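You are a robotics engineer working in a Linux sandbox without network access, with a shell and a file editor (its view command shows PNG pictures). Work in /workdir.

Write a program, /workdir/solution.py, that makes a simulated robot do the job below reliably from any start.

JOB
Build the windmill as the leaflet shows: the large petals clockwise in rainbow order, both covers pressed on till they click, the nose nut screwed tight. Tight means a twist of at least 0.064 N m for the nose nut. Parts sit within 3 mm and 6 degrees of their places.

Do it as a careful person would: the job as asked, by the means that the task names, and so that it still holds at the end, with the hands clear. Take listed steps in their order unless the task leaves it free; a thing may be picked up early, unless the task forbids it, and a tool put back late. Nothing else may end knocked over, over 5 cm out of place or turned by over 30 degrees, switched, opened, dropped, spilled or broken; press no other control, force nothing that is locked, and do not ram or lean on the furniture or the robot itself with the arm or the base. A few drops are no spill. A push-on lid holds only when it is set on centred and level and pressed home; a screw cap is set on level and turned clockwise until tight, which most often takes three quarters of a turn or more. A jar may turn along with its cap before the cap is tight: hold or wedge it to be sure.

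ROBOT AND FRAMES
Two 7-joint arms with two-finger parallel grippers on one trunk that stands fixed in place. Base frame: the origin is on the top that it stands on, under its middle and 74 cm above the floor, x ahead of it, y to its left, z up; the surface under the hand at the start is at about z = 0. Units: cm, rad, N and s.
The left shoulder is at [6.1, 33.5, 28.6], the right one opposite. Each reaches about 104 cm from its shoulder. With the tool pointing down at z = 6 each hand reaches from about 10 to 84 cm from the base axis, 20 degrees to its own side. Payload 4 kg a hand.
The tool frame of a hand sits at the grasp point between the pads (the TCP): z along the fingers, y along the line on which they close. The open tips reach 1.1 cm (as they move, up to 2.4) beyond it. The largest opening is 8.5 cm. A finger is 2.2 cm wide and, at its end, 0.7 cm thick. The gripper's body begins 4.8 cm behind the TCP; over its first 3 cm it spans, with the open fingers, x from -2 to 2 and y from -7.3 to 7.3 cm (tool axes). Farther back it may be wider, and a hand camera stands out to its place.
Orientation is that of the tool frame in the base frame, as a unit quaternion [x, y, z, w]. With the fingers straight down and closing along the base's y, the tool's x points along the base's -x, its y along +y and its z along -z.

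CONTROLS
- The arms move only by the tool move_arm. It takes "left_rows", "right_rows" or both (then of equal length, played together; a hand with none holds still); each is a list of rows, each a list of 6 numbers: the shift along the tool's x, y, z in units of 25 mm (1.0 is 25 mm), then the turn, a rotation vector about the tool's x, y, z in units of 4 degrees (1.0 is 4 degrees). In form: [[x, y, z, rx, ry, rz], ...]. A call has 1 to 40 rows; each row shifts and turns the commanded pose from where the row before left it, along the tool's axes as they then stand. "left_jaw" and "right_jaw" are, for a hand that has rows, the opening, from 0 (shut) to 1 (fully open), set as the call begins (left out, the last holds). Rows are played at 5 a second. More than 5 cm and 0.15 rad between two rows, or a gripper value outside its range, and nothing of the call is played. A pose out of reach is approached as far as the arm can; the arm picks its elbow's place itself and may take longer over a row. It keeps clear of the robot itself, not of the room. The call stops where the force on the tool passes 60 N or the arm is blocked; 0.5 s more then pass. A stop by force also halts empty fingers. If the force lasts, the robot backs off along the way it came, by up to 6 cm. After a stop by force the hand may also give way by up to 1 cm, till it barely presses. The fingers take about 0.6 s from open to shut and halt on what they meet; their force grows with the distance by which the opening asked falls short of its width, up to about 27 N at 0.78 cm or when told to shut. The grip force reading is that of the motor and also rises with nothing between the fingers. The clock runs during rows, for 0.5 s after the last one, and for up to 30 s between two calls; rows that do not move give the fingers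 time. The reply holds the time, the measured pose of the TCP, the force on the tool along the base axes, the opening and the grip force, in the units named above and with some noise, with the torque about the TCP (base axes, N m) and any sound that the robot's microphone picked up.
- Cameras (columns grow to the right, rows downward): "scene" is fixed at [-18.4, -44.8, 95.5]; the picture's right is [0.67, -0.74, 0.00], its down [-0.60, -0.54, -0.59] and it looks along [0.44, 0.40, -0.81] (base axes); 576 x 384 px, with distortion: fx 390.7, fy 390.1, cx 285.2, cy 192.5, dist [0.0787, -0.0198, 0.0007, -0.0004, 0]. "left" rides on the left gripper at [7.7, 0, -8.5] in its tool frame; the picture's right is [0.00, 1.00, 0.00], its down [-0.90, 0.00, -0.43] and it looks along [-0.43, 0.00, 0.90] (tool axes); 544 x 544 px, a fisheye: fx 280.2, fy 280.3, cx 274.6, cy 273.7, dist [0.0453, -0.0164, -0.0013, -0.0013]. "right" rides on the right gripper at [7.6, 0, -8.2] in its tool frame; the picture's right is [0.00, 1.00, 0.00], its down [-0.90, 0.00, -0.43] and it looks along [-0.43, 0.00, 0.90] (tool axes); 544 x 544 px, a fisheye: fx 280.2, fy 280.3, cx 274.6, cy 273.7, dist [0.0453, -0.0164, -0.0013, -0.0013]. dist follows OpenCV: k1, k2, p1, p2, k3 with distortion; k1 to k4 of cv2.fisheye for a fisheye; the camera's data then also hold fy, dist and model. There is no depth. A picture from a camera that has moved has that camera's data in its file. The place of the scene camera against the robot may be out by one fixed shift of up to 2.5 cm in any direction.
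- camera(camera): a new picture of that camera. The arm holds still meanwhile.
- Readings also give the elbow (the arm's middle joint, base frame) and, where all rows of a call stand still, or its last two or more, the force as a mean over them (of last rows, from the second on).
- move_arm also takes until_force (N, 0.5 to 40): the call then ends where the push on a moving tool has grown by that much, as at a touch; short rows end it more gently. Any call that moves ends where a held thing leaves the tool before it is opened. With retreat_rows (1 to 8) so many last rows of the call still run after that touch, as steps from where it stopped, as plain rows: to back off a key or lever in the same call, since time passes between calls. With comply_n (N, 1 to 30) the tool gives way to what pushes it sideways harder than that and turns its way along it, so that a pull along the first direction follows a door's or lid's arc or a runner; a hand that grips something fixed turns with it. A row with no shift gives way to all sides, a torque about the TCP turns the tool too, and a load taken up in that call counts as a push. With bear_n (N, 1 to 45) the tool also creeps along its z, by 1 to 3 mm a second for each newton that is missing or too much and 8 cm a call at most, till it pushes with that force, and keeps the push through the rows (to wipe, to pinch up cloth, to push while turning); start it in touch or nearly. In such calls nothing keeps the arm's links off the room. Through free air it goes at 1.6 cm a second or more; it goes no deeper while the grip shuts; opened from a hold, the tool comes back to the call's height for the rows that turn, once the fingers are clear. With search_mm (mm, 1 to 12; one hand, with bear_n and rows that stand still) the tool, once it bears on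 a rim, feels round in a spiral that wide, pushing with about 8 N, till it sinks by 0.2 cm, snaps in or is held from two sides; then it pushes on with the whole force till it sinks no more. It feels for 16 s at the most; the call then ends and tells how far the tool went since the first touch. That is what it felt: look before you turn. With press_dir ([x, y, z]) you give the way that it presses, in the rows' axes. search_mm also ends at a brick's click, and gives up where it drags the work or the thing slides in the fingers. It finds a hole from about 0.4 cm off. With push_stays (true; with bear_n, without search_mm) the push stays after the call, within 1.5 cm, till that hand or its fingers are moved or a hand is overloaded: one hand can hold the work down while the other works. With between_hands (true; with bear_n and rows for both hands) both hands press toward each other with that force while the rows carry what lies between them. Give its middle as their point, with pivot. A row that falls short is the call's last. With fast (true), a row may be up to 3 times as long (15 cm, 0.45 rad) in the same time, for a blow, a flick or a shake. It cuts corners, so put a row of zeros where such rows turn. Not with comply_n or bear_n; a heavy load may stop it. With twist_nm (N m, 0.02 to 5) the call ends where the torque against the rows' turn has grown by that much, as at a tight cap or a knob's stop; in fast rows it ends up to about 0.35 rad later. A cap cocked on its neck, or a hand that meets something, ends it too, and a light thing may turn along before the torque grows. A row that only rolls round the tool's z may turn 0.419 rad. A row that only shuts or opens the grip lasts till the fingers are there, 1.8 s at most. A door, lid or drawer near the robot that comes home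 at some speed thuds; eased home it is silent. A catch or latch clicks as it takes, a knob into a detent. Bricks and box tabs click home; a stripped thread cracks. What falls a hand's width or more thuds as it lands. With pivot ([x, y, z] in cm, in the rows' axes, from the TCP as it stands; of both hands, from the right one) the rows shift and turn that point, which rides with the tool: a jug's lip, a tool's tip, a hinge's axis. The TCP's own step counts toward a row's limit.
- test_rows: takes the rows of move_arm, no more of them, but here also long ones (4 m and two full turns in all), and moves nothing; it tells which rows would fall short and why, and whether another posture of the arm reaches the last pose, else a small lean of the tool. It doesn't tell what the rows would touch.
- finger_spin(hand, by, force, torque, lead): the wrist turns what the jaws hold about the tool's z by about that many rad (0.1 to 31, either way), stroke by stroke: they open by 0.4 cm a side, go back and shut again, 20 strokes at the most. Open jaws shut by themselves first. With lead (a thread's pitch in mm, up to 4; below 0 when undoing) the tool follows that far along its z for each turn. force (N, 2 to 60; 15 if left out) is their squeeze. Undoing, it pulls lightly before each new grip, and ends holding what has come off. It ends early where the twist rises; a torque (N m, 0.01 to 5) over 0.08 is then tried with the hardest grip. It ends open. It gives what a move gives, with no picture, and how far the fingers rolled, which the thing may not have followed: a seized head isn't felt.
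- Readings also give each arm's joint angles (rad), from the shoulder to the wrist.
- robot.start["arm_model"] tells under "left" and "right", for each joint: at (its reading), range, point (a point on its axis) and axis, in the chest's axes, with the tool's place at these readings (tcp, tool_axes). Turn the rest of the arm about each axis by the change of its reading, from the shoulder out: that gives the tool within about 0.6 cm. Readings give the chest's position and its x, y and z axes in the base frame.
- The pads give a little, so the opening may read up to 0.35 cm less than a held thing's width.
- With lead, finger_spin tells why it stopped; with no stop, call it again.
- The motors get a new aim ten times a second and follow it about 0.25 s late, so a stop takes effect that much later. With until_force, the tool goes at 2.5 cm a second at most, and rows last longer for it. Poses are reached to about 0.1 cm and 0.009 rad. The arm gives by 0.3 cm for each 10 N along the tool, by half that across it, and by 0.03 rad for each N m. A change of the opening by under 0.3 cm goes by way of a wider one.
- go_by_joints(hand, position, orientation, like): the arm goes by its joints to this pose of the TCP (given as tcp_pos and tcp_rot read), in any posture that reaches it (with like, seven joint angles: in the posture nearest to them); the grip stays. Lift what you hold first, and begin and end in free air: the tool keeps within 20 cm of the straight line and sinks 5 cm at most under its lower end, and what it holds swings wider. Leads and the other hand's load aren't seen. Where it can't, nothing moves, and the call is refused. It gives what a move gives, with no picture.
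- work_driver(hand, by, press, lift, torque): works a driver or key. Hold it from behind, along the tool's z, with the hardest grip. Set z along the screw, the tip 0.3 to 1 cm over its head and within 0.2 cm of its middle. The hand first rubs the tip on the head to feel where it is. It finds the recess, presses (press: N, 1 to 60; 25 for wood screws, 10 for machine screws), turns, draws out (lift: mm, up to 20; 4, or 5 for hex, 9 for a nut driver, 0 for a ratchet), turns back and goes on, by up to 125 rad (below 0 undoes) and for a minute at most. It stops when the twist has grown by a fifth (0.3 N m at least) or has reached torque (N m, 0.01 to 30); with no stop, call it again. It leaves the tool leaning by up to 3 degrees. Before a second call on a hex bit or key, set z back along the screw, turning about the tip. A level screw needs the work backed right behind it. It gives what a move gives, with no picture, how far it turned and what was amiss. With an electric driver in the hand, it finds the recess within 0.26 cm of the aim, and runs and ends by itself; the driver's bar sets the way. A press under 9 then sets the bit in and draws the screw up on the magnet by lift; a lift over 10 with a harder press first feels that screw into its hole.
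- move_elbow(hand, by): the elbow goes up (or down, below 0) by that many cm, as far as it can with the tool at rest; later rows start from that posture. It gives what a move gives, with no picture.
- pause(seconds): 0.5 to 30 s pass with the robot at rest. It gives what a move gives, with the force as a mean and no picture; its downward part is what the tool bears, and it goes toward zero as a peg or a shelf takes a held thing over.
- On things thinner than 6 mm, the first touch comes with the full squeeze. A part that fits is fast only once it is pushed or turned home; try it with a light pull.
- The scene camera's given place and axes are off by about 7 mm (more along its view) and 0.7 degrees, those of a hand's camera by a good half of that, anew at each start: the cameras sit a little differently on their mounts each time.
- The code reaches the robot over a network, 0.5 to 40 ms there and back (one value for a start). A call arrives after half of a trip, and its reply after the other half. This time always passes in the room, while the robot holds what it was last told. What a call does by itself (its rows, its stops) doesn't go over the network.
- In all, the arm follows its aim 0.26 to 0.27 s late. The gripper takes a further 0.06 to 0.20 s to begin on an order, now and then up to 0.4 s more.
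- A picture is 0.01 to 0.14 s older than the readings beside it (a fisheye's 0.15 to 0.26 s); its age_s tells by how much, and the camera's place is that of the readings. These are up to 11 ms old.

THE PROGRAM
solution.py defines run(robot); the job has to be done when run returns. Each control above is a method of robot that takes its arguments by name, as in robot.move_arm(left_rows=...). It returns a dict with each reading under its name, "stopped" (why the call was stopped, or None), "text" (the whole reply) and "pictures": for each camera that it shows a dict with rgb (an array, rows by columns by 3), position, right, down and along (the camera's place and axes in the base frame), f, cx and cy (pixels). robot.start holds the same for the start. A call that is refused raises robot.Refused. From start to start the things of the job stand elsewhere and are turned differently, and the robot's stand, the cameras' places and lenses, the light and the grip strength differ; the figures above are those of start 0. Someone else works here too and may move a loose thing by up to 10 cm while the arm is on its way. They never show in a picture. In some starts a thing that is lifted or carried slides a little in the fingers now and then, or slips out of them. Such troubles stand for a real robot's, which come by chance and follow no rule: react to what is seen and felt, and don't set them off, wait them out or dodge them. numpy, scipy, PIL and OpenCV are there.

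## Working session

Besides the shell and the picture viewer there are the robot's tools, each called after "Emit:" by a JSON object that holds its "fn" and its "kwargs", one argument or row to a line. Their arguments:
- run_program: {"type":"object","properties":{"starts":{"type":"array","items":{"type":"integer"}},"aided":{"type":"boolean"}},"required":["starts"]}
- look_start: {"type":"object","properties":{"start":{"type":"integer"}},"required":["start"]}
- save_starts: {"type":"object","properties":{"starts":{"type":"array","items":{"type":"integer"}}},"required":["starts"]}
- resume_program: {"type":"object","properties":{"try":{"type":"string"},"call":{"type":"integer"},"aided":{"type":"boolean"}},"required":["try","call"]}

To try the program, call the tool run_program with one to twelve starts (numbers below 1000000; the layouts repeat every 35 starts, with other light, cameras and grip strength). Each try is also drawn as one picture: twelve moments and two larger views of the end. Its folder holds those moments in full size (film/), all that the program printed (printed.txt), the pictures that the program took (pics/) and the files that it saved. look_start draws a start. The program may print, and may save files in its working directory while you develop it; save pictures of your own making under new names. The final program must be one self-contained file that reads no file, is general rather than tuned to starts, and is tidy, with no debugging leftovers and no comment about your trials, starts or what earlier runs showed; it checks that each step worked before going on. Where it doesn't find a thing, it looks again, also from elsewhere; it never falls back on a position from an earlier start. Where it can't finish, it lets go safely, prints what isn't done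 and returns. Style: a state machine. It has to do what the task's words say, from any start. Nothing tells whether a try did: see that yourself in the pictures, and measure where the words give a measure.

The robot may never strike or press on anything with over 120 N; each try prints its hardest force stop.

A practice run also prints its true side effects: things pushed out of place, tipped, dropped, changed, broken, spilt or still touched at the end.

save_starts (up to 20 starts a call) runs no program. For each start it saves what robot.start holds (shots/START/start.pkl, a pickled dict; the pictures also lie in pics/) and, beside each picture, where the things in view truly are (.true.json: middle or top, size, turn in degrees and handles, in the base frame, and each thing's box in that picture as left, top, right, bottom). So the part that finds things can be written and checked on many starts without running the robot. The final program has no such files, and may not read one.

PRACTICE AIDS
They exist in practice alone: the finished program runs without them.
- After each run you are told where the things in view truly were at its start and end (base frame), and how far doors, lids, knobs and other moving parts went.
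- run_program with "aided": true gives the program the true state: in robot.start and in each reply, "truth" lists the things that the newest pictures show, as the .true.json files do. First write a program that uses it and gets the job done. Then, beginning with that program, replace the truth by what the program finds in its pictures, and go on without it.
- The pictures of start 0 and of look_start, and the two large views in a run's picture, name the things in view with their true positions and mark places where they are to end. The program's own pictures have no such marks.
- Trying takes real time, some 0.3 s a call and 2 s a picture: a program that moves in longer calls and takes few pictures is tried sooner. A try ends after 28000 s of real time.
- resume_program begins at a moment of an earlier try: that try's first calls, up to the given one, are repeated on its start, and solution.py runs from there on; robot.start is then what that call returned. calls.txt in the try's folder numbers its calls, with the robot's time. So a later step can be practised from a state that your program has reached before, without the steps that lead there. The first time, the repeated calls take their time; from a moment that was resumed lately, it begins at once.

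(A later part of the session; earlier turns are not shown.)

View /workdir/tmp/m.png

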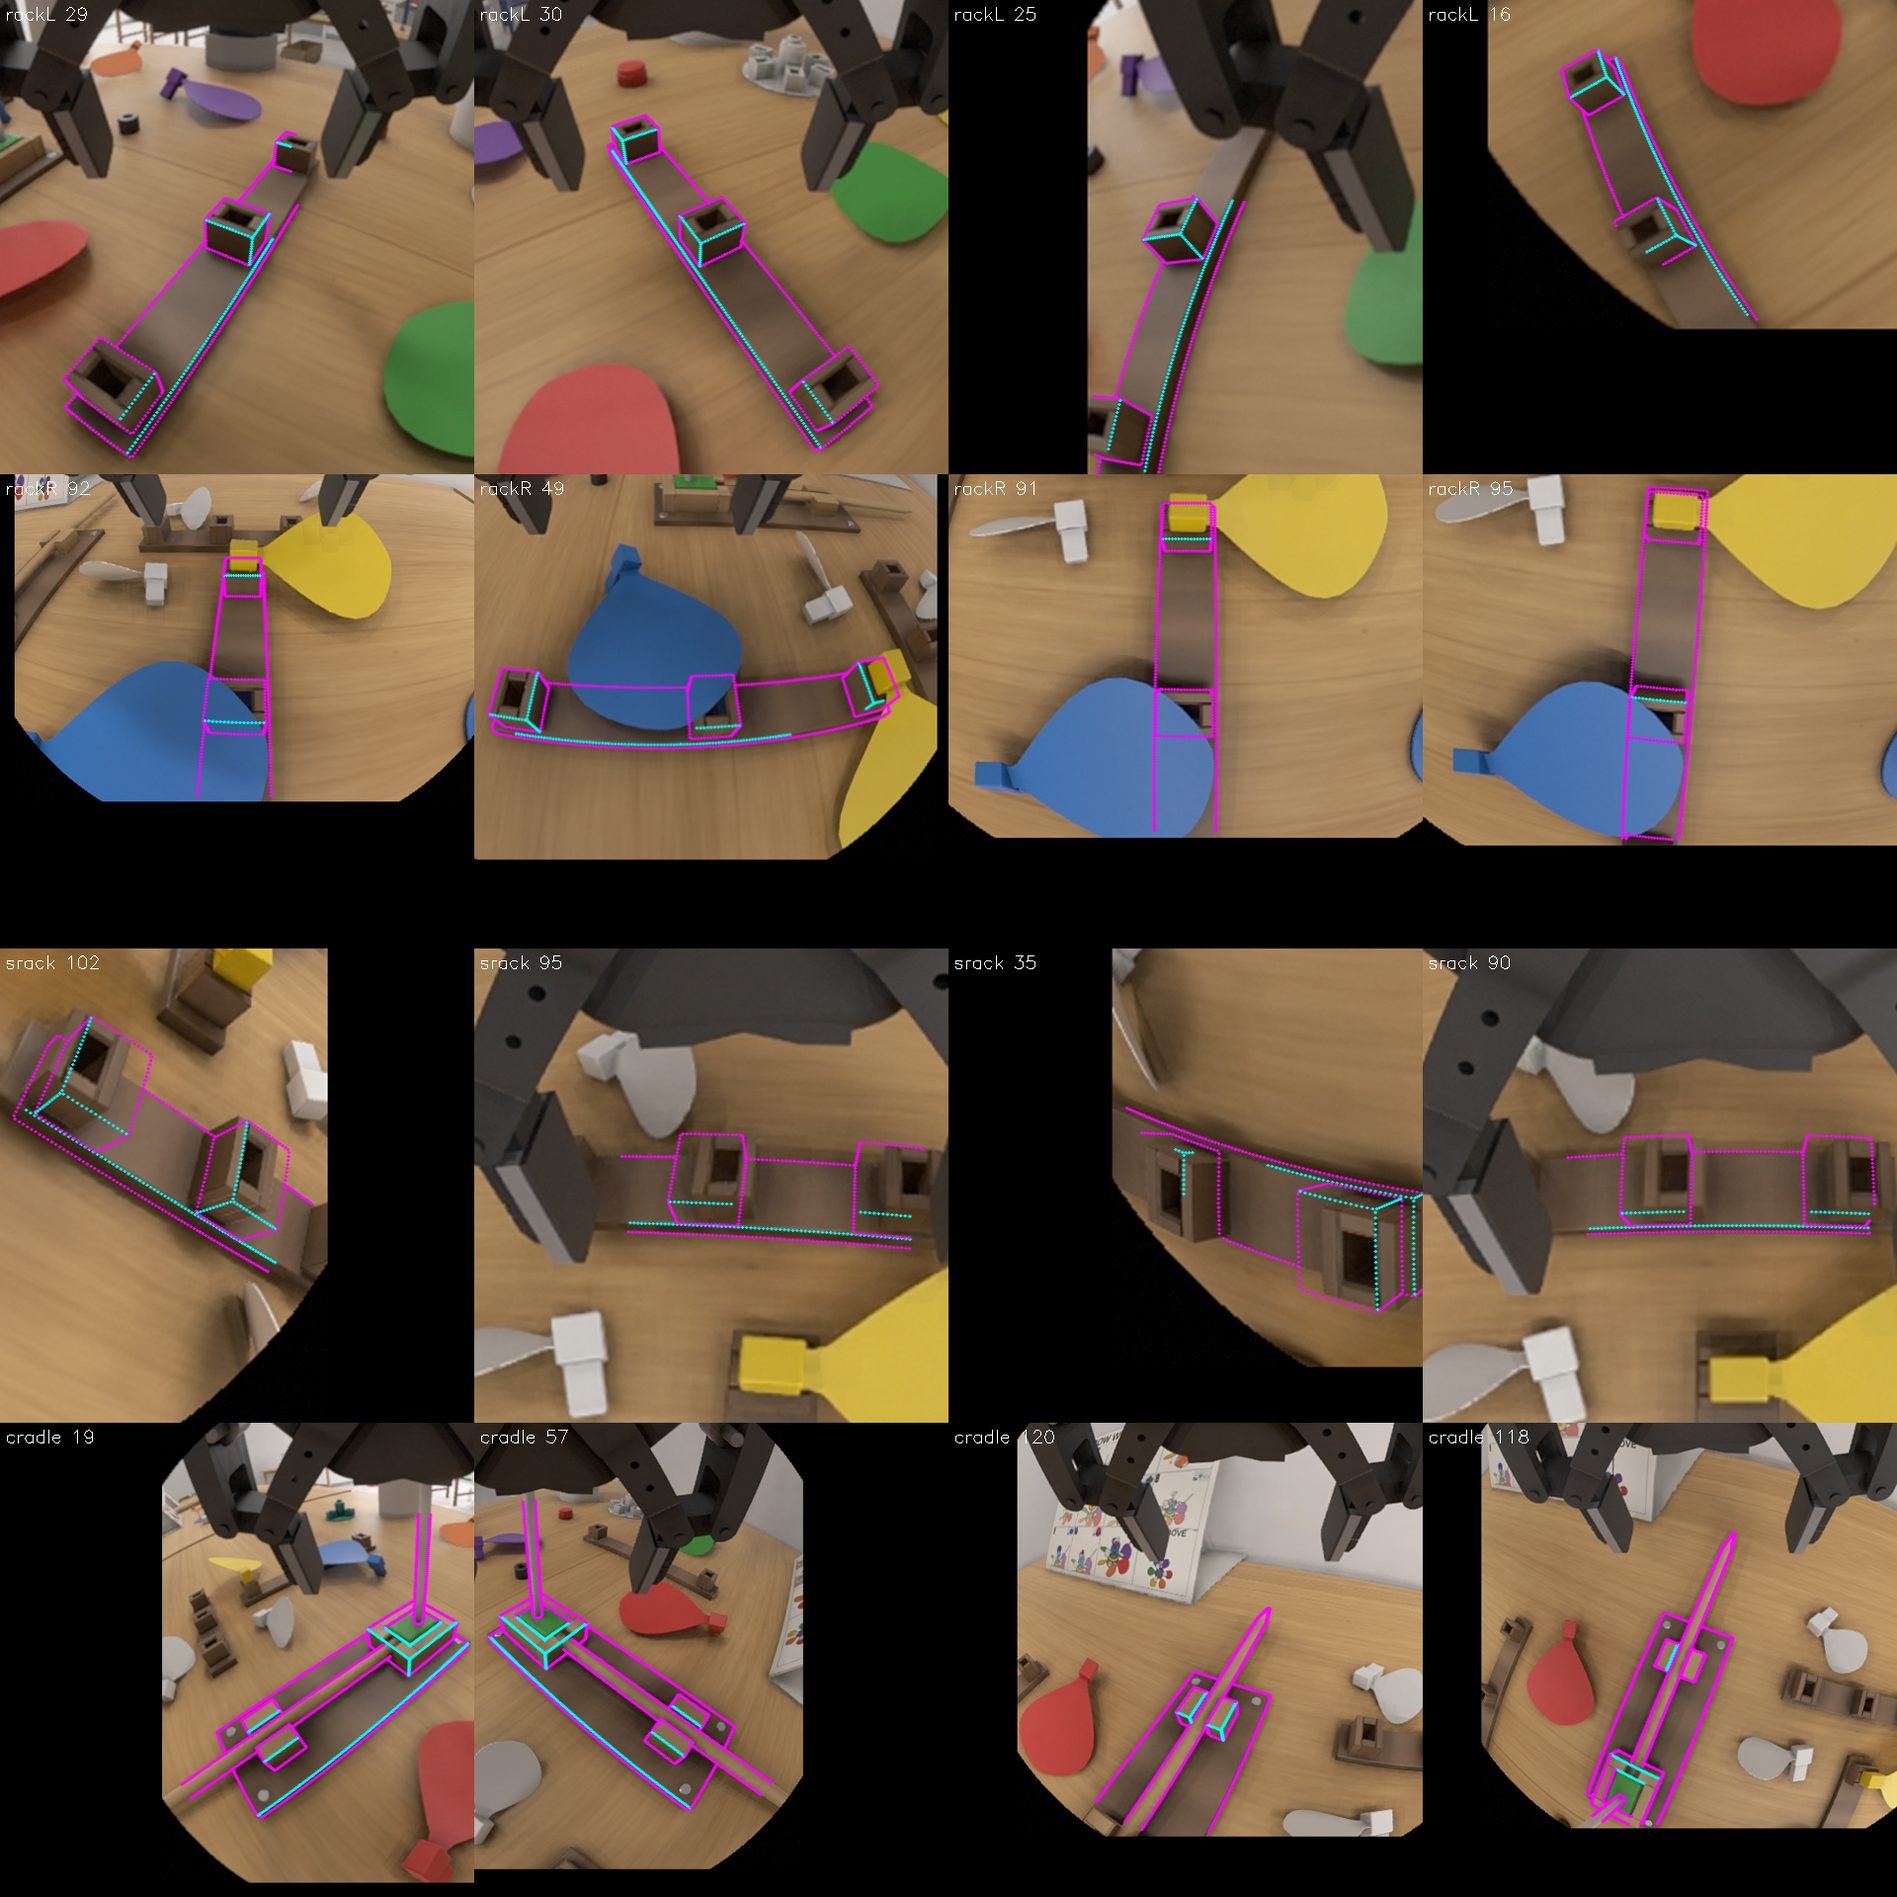

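```bash
cd /workdir && ls -la . src runs tmp 2>/dev/null | head -120 && cat src/a_geom.py src/b_shape.py src/c_view.py
```

```text
.:
total 100
drwxr-xr-x  8 agent agent  4096 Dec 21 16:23 .
drwxr-xr-x 22 root  root   4096 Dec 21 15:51 ..
-rw-r--r--  1 agent agent  9086 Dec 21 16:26 ba.py
-rw-r--r--  1 agent agent   408 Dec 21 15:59 ex1.py
-rw-r--r--  1 agent agent  2082 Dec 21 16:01 ex2.py
-rw-r--r--  1 agent agent  1872 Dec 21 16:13 ex3.py
-rw-r--r--  1 agent agent  3209 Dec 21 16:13 ex_common.py
-rw-r--r--  1 agent agent  2990 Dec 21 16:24 fit0.py
-rw-r--r--  1 agent agent   403 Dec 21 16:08 kin0.py
-rw-r--r--  1 agent agent  2476 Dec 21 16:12 kin1.py
-rw-r--r--  1 agent agent  3700 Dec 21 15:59 lib0.py
-rw-r--r--  1 agent agent  1644 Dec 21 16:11 ortho.py
drwxr-xr-x  2 agent agent  4096 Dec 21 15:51 pics
-rw-r--r--  1 agent agent   885 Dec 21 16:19 planeview.py
drwxr-xr-x  6 agent agent  4096 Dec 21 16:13 runs
drwxr-xr-x 27 agent agent  4096 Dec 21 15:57 shots
-rw-r--r--  1 agent agent 11257 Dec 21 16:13 solution.py
drwxr-xr-x  2 agent agent  4096 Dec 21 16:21 src
drwxr-xr-x  3 agent agent  4096 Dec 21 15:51 start0
drwxr-xr-x  2 agent agent  4096 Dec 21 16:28 tmp
-rw-r--r--  1 agent agent   468 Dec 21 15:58 tools.py

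runs:
total 24
drwxr-xr-x 6 agent agent 4096 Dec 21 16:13 .
drwxr-xr-x 8 agent agent 4096 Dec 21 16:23 ..
drwxr-xr-x 3 agent agent 4096 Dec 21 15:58 003_start1
drwxr-xr-x 4 agent agent 4096 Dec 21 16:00 004_start1
drwxr-xr-x 4 agent agent 4096 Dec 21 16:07 005_start0
drwxr-xr-x 4 agent agent 4096 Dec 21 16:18 006_start0

src:
total 24
drwxr-xr-x 2 agent agent 4096 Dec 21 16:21 .
drwxr-xr-x 8 agent agent 4096 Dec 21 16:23 ..
-rw-r--r-- 1 agent agent 2031 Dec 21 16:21 a_geom.py
-rw-r--r-- 1 agent agent 4990 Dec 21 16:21 b_shape.py
-rw-r--r-- 1 agent agent 2829 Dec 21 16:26 c_view.py

tmp:
total 6080
drwxr-xr-x 2 agent agent    4096 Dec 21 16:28 .
drwxr-xr-x 8 agent agent    4096 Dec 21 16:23 ..
-rw-r--r-- 1 agent agent    8827 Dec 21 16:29 ba.pkl
-rw-r--r-- 1 agent agent    7117 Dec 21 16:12 k.py
-rw-r--r-- 1 agent agent 3565917 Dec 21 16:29 m.png
-rw-r--r-- 1 agent agent 2599448 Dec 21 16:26 m2.png
-rw-r--r-- 1 agent agent     457 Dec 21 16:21 mounts0.pkl
-rw-r--r-- 1 agent agent    1412 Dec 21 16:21 t1.py
-rw-r--r-- 1 agent agent     910 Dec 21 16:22 t2.py
-rw-r--r-- 1 agent agent     203 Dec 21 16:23 t3.py
-rw-r--r-- 1 agent agent     731 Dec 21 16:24 t4.py
-rw-r--r-- 1 agent agent     880 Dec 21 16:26 t5.py
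-rw-r--r-- 1 agent agent    1661 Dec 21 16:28 t6.py
import math
from dataclasses import dataclass, field

import cv2
import numpy as np
from scipy.spatial import ConvexHull, cKDTree
from scipy.spatial.transform import Rotation

# ----------------------------------------------------------------------------------------------
# Geometry. Lengths are in cm, angles in rad; a pose is a 4 x 4 matrix.
# ----------------------------------------------------------------------------------------------

rad = math.radians
X, Y, Z = np.eye(3)


def unit(v):
    return v / (np.linalg.norm(v, axis=-1, keepdims=True) + 1e-12)


def length(v):
    return np.linalg.norm(v, axis=-1)


def wrap(angle, period=2 * np.pi):
    return (angle + period / 2) % period - period / 2


def pose(position=(0, 0, 0), rotation=None):
    t = np.eye(4)
    t[:3, 3] = position
    if rotation is not None:
        t[:3, :3] = rotation
    return t


def shift(x=0.0, y=0.0, z=0.0):
    return pose((x, y, z))


def turn(vector):
    return pose(rotation=cv2.Rodrigues(np.asarray(vector, float))[0])


def turn_vector(t):
    return Rotation.from_matrix(t[..., :3, :3]).as_rotvec()


def inverse(t):
    out = np.zeros_like(t)
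    out[..., :3, :3] = np.swapaxes(t[..., :3, :3], -1, -2)
    out[..., :3, 3] = -np.einsum("...ji,...j->...i", t[..., :3, :3], t[..., :3, 3])
    out[..., 3, 3] = 1
    return out


def apply(t, points):
    return np.asarray(points, float) @ t[:3, :3].T + t[:3, 3]


def twist(six):
    """The pose made of a shift (first three) and a rotation vector (last three)."""
    return shift(*six[:3]) @ turn(six[3:])


def untwist(t):
    return np.r_[t[:3, 3], turn_vector(t)]


def gap(a, b):
    """Distance and angle between two poses."""
    six = untwist(inverse(a) @ b)
    return length(six[:3]), length(six[3:])


def moved(t, vector):
    """The pose shifted along the base axes."""
    return pose(vector) @ t


def yaw_of(t):
    return math.atan2(t[1, 0] - t[0, 1], t[0, 0] + t[1, 1])


def tilt_of(t):
    return math.acos(np.clip(t[2, 2], -1, 1))


DOWN = turn(np.pi * Y)


# ----------------------------------------------------------------------------------------------
# Shapes: unions of convex solids, with the edges that a camera can see on them
# ----------------------------------------------------------------------------------------------

def box(x, y, z):
    return np.array([[a, b, c] for a in x for b in y for c in z], float)


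def circle(radius, z, n=32):
    a = np.arange(n) * 2 * np.pi / n
    return np.c_[radius * np.cos(a), radius * np.sin(a), np.full(n, z)]


def drum(*rings, n=32):
    """A round solid through rings given as (radius, height)."""
    return np.concatenate([circle(r, z, n) for r, z in rings])


def oblong(x, y, z):
    return np.array([[x[0], y[0], z], [x[1], y[0], z], [x[1], y[1], z], [x[0], y[1], z]], float)


class Shape:
    """solids: convex point sets. rims: outlines of holes, open upward. sheets: outlines of thin blades."""

    def __init__(self, solids, rims=(), sheets=(), spacing=0.14):
        self.solids = list(solids) + [np.r_[s + 0.04 * self._normal(s), s - 0.04 * self._normal(s)] for s in sheets]
        self.hulls = [ConvexHull(s) for s in self.solids]
        planes = [np.unique(h.equations.round(5), axis=0) for h in self.hulls[:len(solids)]]
        planes += [self._sheet_planes(s) for s in sheets]
        self.planes = np.concatenate(planes)
        self.first_plane = np.cumsum([0] + [len(p) for p in planes[:-1]])
        edges = []
        for points, hull in zip(solids, self.hulls):
            edges += self._hull_edges(points, hull)
        for ring in rims:
            edges += [(a, b, Z, Z, True) for a, b in zip(ring, np.roll(ring, -1, 0))]
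        for ring in sheets:
            n = self._normal(ring)
            edges += [(a, b, n, -n, True) for a, b in zip(ring, np.roll(ring, -1, 0))]
        a, b, n1, n2, sharp = (np.array(column) for column in zip(*edges))
        counts = np.maximum(1, np.round(length(b - a) / spacing)).astype(int)
        which = np.repeat(np.arange(len(a)), counts)
        along = np.concatenate([(np.arange(c) + 0.5) / c for c in counts])
        self.points = a[which] + (b - a)[which] * along[:, None]
        self.tangents = unit(b - a)[which]
        self.normals = n1[which], n2[which]
        self.sharp = sharp[which]
        corners = np.concatenate(self.solids)
        self.corners = corners[ConvexHull(corners).vertices]
        self.middle = (corners.min(0) + corners.max(0)) / 2
        self.radius = length(corners - self.middle).max()
        self._cloud = None

    @staticmethod
    def _normal(ring):
        return unit(np.cross(ring - ring.mean(0), np.roll(ring, -1, 0) - ring.mean(0)).sum(0))

    def _sheet_planes(self, ring):
        n, middle = self._normal(ring), ring.mean(0)
        flat = ring - np.outer((ring - middle) @ n, n)
        prism = ConvexHull(np.r_[flat + 0.03 * n, flat - 0.03 * n])
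        return np.unique(prism.equations.round(5), axis=0)

    @staticmethod
    def _hull_edges(points, hull):
        edges = []
        for i, (face, near) in enumerate(zip(hull.simplices, hull.neighbors)):
            for k in range(3):
                n1, n2 = hull.equations[i, :3], hull.equations[near[k], :3]
                if near[k] > i and n1 @ n2 < 0.9999:
                    edges.append((points[face[k - 1]], points[face[k - 2]], n1, n2, n1 @ n2 < 0.5))
        return edges

    def hits(self, eye, points, short=0.0):
        """Whether the lines from the eye to the points, less a last bit, pass through the shape."""
        rays = points - eye
        far = length(rays)
        rays = rays / far[:, None]
        to_middle = self.middle - eye
        near = length(np.cross(rays, to_middle)) < self.radius
        out = np.zeros(len(points), bool)
        if near.any():
            slope = rays[near] @ self.planes[:, :3].T
            slope[np.abs(slope) < 1e-9] = 1e-9
            at = -(self.planes[:, :3] @ eye + self.planes[:, 3] + 0.012) / slope
            enter = np.maximum.reduceat(np.where(slope < 0, at, 0), self.first_plane, axis=1)
            leave = np.minimum.reduceat(np.where(slope > 0, at, 1e9), self.first_plane, axis=1)
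            out[near] = ((enter < leave) & (enter < (far[near] - short)[:, None])).any(1)
        return out

    @property
    def cloud(self):
        """Points all over the surface, about 3 mm apart."""
        if self._cloud is None:
            found = []
            for points, hull in zip(self.solids, self.hulls):
                for a, b, c in points[hull.simplices]:
                    n = int(max(length(b - a), length(c - a), length(c - b)) / 0.2) + 1
                    u, v = np.mgrid[0:n + 1, 0:n + 1].reshape(2, -1) / n
                    keep = u + v <= 1 + 1e-9
                    found.append(a + np.outer(u[keep], b - a) + np.outer(v[keep], c - a))
            found = np.concatenate(self.solids + found)
            self._cloud = found[np.unique(np.floor(found / 0.3), axis=0, return_index=True)[1]]
        return self._cloud


# ----------------------------------------------------------------------------------------------
# Pictures
# ----------------------------------------------------------------------------------------------

class Mount:
    """How a camera truly sits against the place that its pictures report."""

    def __init__(self):
        self.error = np.eye(4)
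        self.offset = np.zeros(3)
        self.zoom = 0.0


class View:
    """One picture from a fisheye hand camera."""

    def __init__(self, picture, mount):
        u, _, vt = np.linalg.svd(np.array([picture["right"], picture["down"], picture["along"]], float).T)
        self.reported = pose(picture["position"], u @ vt)
        self.mount = mount
        self.focal = np.array([picture["f"], picture["fy"]])
        self.centre = np.array([picture["cx"], picture["cy"]])
        self.lens = np.asarray(picture["dist"], float)[:4]
        self.rgb = np.asarray(picture["rgb"])
        self.size = np.array(self.rgb.shape[1::-1])
        self._smooth = None

    @property
    def pose(self):
        return moved(self.reported @ self.mount.error, self.mount.offset)

    @property
    def smooth(self):
        if self._smooth is None:
            self._smooth = cv2.GaussianBlur(self.rgb.astype(np.float32), (0, 0), 0.6)
        return self._smooth

    def _stretch(self, angle):
        return 1 + angle ** 2 * np.polyval(self.lens[::-1], angle ** 2)

    def pixels_of_local(self, local):
        side = np.hypot(local[..., 0], local[..., 1]) + 1e-9
        angle = np.minimum(np.arctan2(side, local[..., 2]), 1.45)
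        return local[..., :2] * (angle * self._stretch(angle) / side)[..., None] * self.focal * (1 + self.mount.zoom) + self.centre

    def pixels(self, points):
        return self.pixels_of_local(apply(inverse(self.pose), points))

    def rays(self, pixels):
        flat = (np.asarray(pixels, float) - self.centre) / self.focal
        bent = length(flat) + 1e-9
        angle = bent
        for _ in range(6):
            angle = bent / self._stretch(angle)
        local = np.concatenate([flat * (np.sin(angle) / bent)[..., None], np.cos(angle)[..., None]], -1)
        return local @ self.pose[:3, :3].T

    def on_level(self, pixels, z):
        rays, eye = self.rays(pixels), self.pose[:3, 3]
        return eye + rays * ((z - eye[2]) / np.minimum(rays[..., 2], -1e-3))[..., None]

    def inside(self, pixels, border=4):
        square = ((pixels > border) & (pixels < self.size - border)).all(-1)
        return square & (length((pixels - self.centre) / self.focal) < 1.06)


def sample(image, pixels):
    flat = pixels.reshape(len(pixels), -1, 2).astype(np.float32)
    out = cv2.remap(image, flat[..., 0], flat[..., 1], cv2.INTER_LINEAR, borderMode=cv2.BORDER_REPLICATE)
    return out.reshape(pixels.shape[:-1] + image.shape[2:])
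```

```bash
cd /workdir && cat kin1.py lib0.py ex_common.py
```

```text
UPPER,FORE,HANDLEN=42.08,31.43,30.95
QMAX=np.array([3.05,2.19,3.05,2.53,3.05,2.04,3.05]); QMIN=-QMAX; QMIN[3]=0.04
def bz(a):
    c,s=np.cos(a),np.sin(a); o=np.zeros(np.shape(a)+(3,3)); o[...,0,0]=c;o[...,0,1]=-s;o[...,1,0]=s;o[...,1,1]=c;o[...,2,2]=1; return o
def by(a):
    c,s=np.cos(a),np.sin(a); o=np.zeros(np.shape(a)+(3,3)); o[...,0,0]=c;o[...,0,2]=s;o[...,2,0]=-s;o[...,2,2]=c;o[...,1,1]=1; return o
def wrap(a): return (a+np.pi)%(2*np.pi)-np.pi
def nrm(v): return v/(np.linalg.norm(v,axis=-1,keepdims=True)+1e-12)
HALF=np.diag([-1.,-1,1])
class Kin:
    def __init__(s,hand):
        s.side=1 if hand=='left' else -1
        s.S=np.array([6.,33*s.side,28.58]); s.sg=np.array([-s.side,1,s.side,1,s.side,1,s.side])
    def fk(s,q):
        t=np.asarray(q)*s.sg
        R1=bz(t[...,0]); R2=R1@by(t[...,1]); R3=R2@bz(t[...,2]); R4=R3@by(t[...,3]); R5=R4@bz(t[...,4]); R6=R5@by(t[...,5])
        S=s.S+1.18*s.side*R1[...,1]; E=S+UPPER*R2[...,2]-0.64*s.side*R3[...,1]; W=E-0.64*s.side*R3[...,1]+FORE*R4[...,2]
        p=W+HANDLEN*R6[...,2]
        return p,R6@bz(t[...,6])@HALF,E,W,np.stack([np.broadcast_to([0,0,1.],p.shape),R1[...,1],R2[...,2],R3[...,1],R4[...,2],R5[...,1],R6[...,2]],-2)*s.sg[:,None]
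    def ik(s,p,R,psi,fs=1,fw=1):
        W0=p-HANDLEN*R[...,2]; S=s.S; W=W0
        for _ in range(3):
            v=W-S; d=np.linalg.norm(v,axis=-1); n=v/d[...,None]
            c4=(d*d-UPPER**2-FORE**2)/(2*UPPER*FORE); q4=np.arccos(np.clip(c4,-1,.99999))
            al=np.arctan2(FORE*np.sin(q4),UPPER+FORE*np.cos(q4))
            a=nrm(np.cross([0,0,1.],n)); up=np.cross(n,a)
            e=up*np.cos(psi)[...,None]+a*np.sin(psi)[...,None]
            u=n*np.cos(al)[...,None]+e*np.sin(al)[...,None]; a4=np.cross(e,n)
            t1=np.arctan2(fs*u[...,1],fs*u[...,0]); a2=np.stack([-np.sin(t1),np.cos(t1),0*t1],-1)
            S=s.S+1.18*s.side*a2; W=W0+1.28*s.side*a4
        q2=fs*np.arccos(np.clip(u[...,2],-1,1)); t3=np.arctan2((np.cross(a2,a4)*u).sum(-1),(a2*a4).sum(-1))
        R4=np.stack([np.cross(a4,u),a4,u],-1)@by(q4); M=np.swapaxes(R4,-1,-2)@R@HALF
        t5=np.arctan2(fw*M[...,1,2],fw*M[...,0,2]); q6=fw*np.arccos(np.clip(M[...,2,2],-1,1)); t7=np.arctan2(fw*M[...,2,1],-fw*M[...,2,0])
        return np.stack(np.broadcast_arrays(t1,q2,t3,q4,t5,q6,t7),-1)*s.sg
    def jac(s,q):
        p,R,E,W,ax=s.fk(q); pts=np.array([s.S,s.S,E,E,W,W,W])
        return p,R,np.r_[np.cross(ax,p-pts).T,ax.T]
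def margin(q): return np.minimum(QMAX-q,q-QMIN).min(-1)
import numpy as np, cv2, math, pickle
from scipy.spatial.transform import Rotation as Rot
def rotv(v): return Rot.from_rotvec(v).as_matrix()
def rvec(R): return Rot.from_matrix(R).as_rotvec()
def Rz(a): return rotv([0,0,a])
def Ry(a): return rotv([0,a,0])
def Rx(a): return rotv([a,0,0])
def unit(v): v=np.asarray(v,float); return v/np.linalg.norm(v)
DOWN=np.diag([-1.,1,-1])
D=math.radians
class Cam:
    def __init__(s,p):
        s.pos=np.array(p['position'],float)
        R=np.array([p['right'],p['down'],p['along']],float).T
        u,_,vt=np.linalg.svd(R); s.R=u@vt
        s.f=np.array([p['f'],p.get('fy',p['f'])]); s.c=np.array([p['cx'],p['cy']]); s.k=np.array(p['dist'],float); s.fish=p['model']=='fisheye'
        s.rgb=p.get('rgb')
    def project(s,P):
        q=(np.asarray(P,float)-s.pos)@s.R
        if s.fish:
            r=np.hypot(q[...,0],q[...,1])+1e-12; t=np.arctan2(r,q[...,2]); t2=t*t
            d=t*(1+t2*(s.k[0]+t2*(s.k[1]+t2*(s.k[2]+t2*s.k[3]))))
            return q[...,:2]*(d/r)[...,None]*s.f+s.c
        x=q[...,0]/q[...,2]; y=q[...,1]/q[...,2]; r2=x*x+y*y; k=s.k
        g=1+r2*(k[0]+r2*(k[1]+r2*k[4]))
        return np.stack([x*g+2*k[2]*x*y+k[3]*(r2+2*x*x),y*g+k[2]*(r2+2*y*y)+2*k[3]*x*y],-1)*s.f+s.c
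    def rays(s,uv):
        m=(np.asarray(uv,float)-s.c)/s.f
        d=np.hypot(m[...,0],m[...,1])+1e-12; t=d.copy()
        if s.fish:
            for _ in range(8):
                t2=t*t; t=d/(1+t2*(s.k[0]+t2*(s.k[1]+t2*(s.k[2]+t2*s.k[3]))))
            v=np.concatenate([m*(np.sin(t)/d)[...,None],np.cos(t)[...,None]],-1)
        else:
            for _ in range(8):
                t2=t*t; t=d/(1+t2*(s.k[0]+t2*(s.k[1]+t2*s.k[4])))
            v=np.concatenate([m*(t/d)[...,None],np.ones_like(t)[...,None]],-1); v/=np.linalg.norm(v,axis=-1,keepdims=True)
        return v@s.R.T
    def on_z(s,uv,z=0):
        r=s.rays(uv); return s.pos+r*((z-s.pos[2])/r[...,2])[...,None]
class Arm:
    def __init__(s,robot,hand):
        s.r=robot; s.h=hand; s.take(robot.start); s.pc,s.Rc=s.p.copy(),s.R.copy()
    def take(s,o):
        s.o=o; s.p=np.array(o[s.h+'_tcp_pos'],float); s.R=Rot.from_quat(o[s.h+'_tcp_rot']).as_matrix(); s.q=np.array(o[s.h+'_joint angles'])
        s.w=o[s.h+'_gripper_width']; s.F=np.array(o[s.h+'_contact_force'])
    def rows(s,p,R,step=3.5,ang=0.13,p0=None,R0=None):
        p0=s.pc if p0 is None else p0; R0=s.Rc if R0 is None else R0
        rv=rvec(R0.T@R); n=max(1,int(np.ceil(max(np.linalg.norm(p-p0)/step,np.linalg.norm(rv)/ang))))
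        return [list(map(float,np.r_[(R0@rotv(rv*i/n)).T@(p-p0)/n/2.5,rv/n/D(4)])) for i in range(n)]
    def move(s,p=None,R=None,jaw=None,step=3.5,ang=0.13,**kw):
        p=s.pc if p is None else np.array(p,float); R=s.Rc if R is None else R
        rows=s.rows(p,R,step,ang)
        for i in range(0,len(rows),40):
            a={s.h+'_rows':rows[i:i+40]}
            if jaw is not None: a[s.h+'_jaw']=float(jaw)
            o=s.r.move_arm(**a,**kw); s.take(o)
            if o['stopped']: break
        if o['stopped']: print('STOP',o['stopped']); s.pc,s.Rc=s.p.copy(),s.R.copy()
        else: s.pc,s.Rc=p,R
        return o
    def joints(s,p,R,like=None):
        a=dict(hand=s.h,position=list(map(float,p)),orientation=list(map(float,Rot.from_matrix(R).as_quat())))
        if like is not None: a['like']=list(map(float,like))
        o=s.r.go_by_joints(**a); s.take(o); s.pc,s.Rc=np.array(p,float),R
        return o
    def pic(s):
        o=s.r.camera(camera=s.h); return o['pictures'][s.h]
CAMP=np.array([7.65,0,-8.35]); 
def cam_pose(target,dist,R):
    "TCP position so that the camera's axis passes through target at dist"
    return np.array(target)-R@(CAMP+dist*unit([-.43,0,.9026]))
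import time
np.set_printoptions(precision=3,suppress=True,linewidth=170)
class Ex:
    def __init__(s,robot,ax):
        s.r=robot; s.A={h:Arm(robot,h) for h in ('left','right')}; s.K={h:Kin(h) for h in s.A}; s.ax=np.array(ax); s.log=[]
    def spheres(s,h,q):
        p,R,E,W,_=s.K[h].fk(q); S=s.K[h].S
        loc=np.array([[0,0,-27],[0,0,-22],[0,0,-17],[0,0,-11],[0,0,-7],[0,4.8,-5],[0,-4.8,-5],[0,4.6,-.5],[0,-4.6,-.5],[8.5,0,-10.5]])
        P=np.concatenate([np.stack([S+(E-S)*k for k in (.4,.6,.8,1)]+[E+(W-E)*k for k in (.2,.4,.6,.8,1)],-2),p[...,None,:]+np.einsum('...ij,kj->...ki',R,loc)],-2)
        return P,np.array([5,5,5,6,5,5,5,5,5.5,5,5,5,4.4,3,2.7,2.7,1.7,1.7,3.2])
    def clear(s,h,q,zmin):
        P,r=s.spheres(h,q); x,y,z=P[...,0],P[...,1],P[...,2]; ax=s.ax
        box=lambda lo,hi: np.linalg.norm(np.maximum(np.maximum(np.array(lo)-P,P-np.array(hi)),0),axis=-1)
        d=[z-zmin,ax[1]+63-y,ax[0]+42-x,box([ax[0]+19,ax[1]+8,0],[ax[0]+45,ax[1]+56,27]),box([ax[0]-.5,ax[1]-.5,0],[ax[0]+.5,ax[1]+.5,15.5]),box([-10,-7,0],[6,7,90])]
        own=np.linalg.norm(P-np.stack([np.full_like(z,6),np.full_like(z,33*s.K[h].side),np.clip(z,0,30)],-1),axis=-1)-6.5; own[...,:4]=99; d.append(own)
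        o='left' if h=='right' else 'right'; Po,ro=s.spheres(o,s.A[o].q)
        d.append((np.linalg.norm(P[...,None,:]-Po,axis=-1)-ro).min(-1)-1)
        d.append(np.linalg.norm(P-np.stack([np.full_like(z,6),np.full_like(z,-33*s.K[h].side),np.clip(z,0,30)],-1),axis=-1)-6.5)
        return (np.min(d,0)-r).min(-1)
    def sols(s,h,p,R,zmin):
        psi=np.radians(np.arange(-80,81,8.)); Q=np.concatenate([s.K[h].ik(p,R,psi,1,fw) for fw in (1,-1)]); psi=np.r_[psi,psi]
        ok=(margin(Q)>.06)&(s.clear(h,Q,zmin)>0); return Q[ok],psi[ok]
    def pathok(s,h,a,b,zmin): return s.clear(h,a+(b-a)*np.linspace(0,1,40)[1:,None],zmin).min()>-.2
    def goq(s,h,q):
        A=s.A[h]; p,R=s.K[h].fk(q)[:2]; t0=A.o['t']; q0=A.q
        try: A.joints(p,R,q)
        except s.r.Refused as e: print('REFUSED',e,q0,q); return False
        print('   gbj dq %.2f t %.1f qerr %.3f perr'%(np.abs(q-q0).max(),A.o['t']-t0,np.abs(A.q-q).max()),A.p-p,A.o['stopped'])
        return not A.o['stopped']
    def go(s,h,p,R,zmin=2.5):
        A=s.A[h]; K=s.K[h]; Q,psi=s.sols(h,np.array(p,float),R,zmin)
        if not len(Q): print('no ik'); return False
        order=np.argsort(np.abs(Q-A.q).sum(1)+np.abs(psi)+2*(Q[:,5]<0))
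        for i in order[:6]:
            if s.pathok(h,A.q,Q[i],zmin): return s.goq(h,Q[i])
        rng=np.random.default_rng(0)
        for i in order[:10]:
            for k in range(60):
                v=(A.q+Q[i])/2+rng.normal(size=7)*(.1+k*.01); v[1]-=.3
                if margin(v)>.05 and s.pathok(h,A.q,v,zmin) and s.pathok(h,v,Q[i],zmin): return s.goq(h,v) and s.goq(h,Q[i])
        print('no path'); return False
    def shot(s,h,name):
        A=s.A[h]; pic=A.pic(); s.log.append(dict(name=name,hand=h,pic=pic,p=A.p,R=A.R,q=A.q,poses={k:(a.p,a.R,a.w) for k,a in s.A.items()}))
    def views(s,h,name,t,lst,zmin=2.5):
        for yaw,tilt,dist in lst:
            Rt=Rz(D(yaw))@Ry(-D(tilt))@DOWN; print(name,yaw,tilt)
            if s.go(h,cam_pose(t,dist,Rt),Rt,zmin): s.shot(h,name)
```

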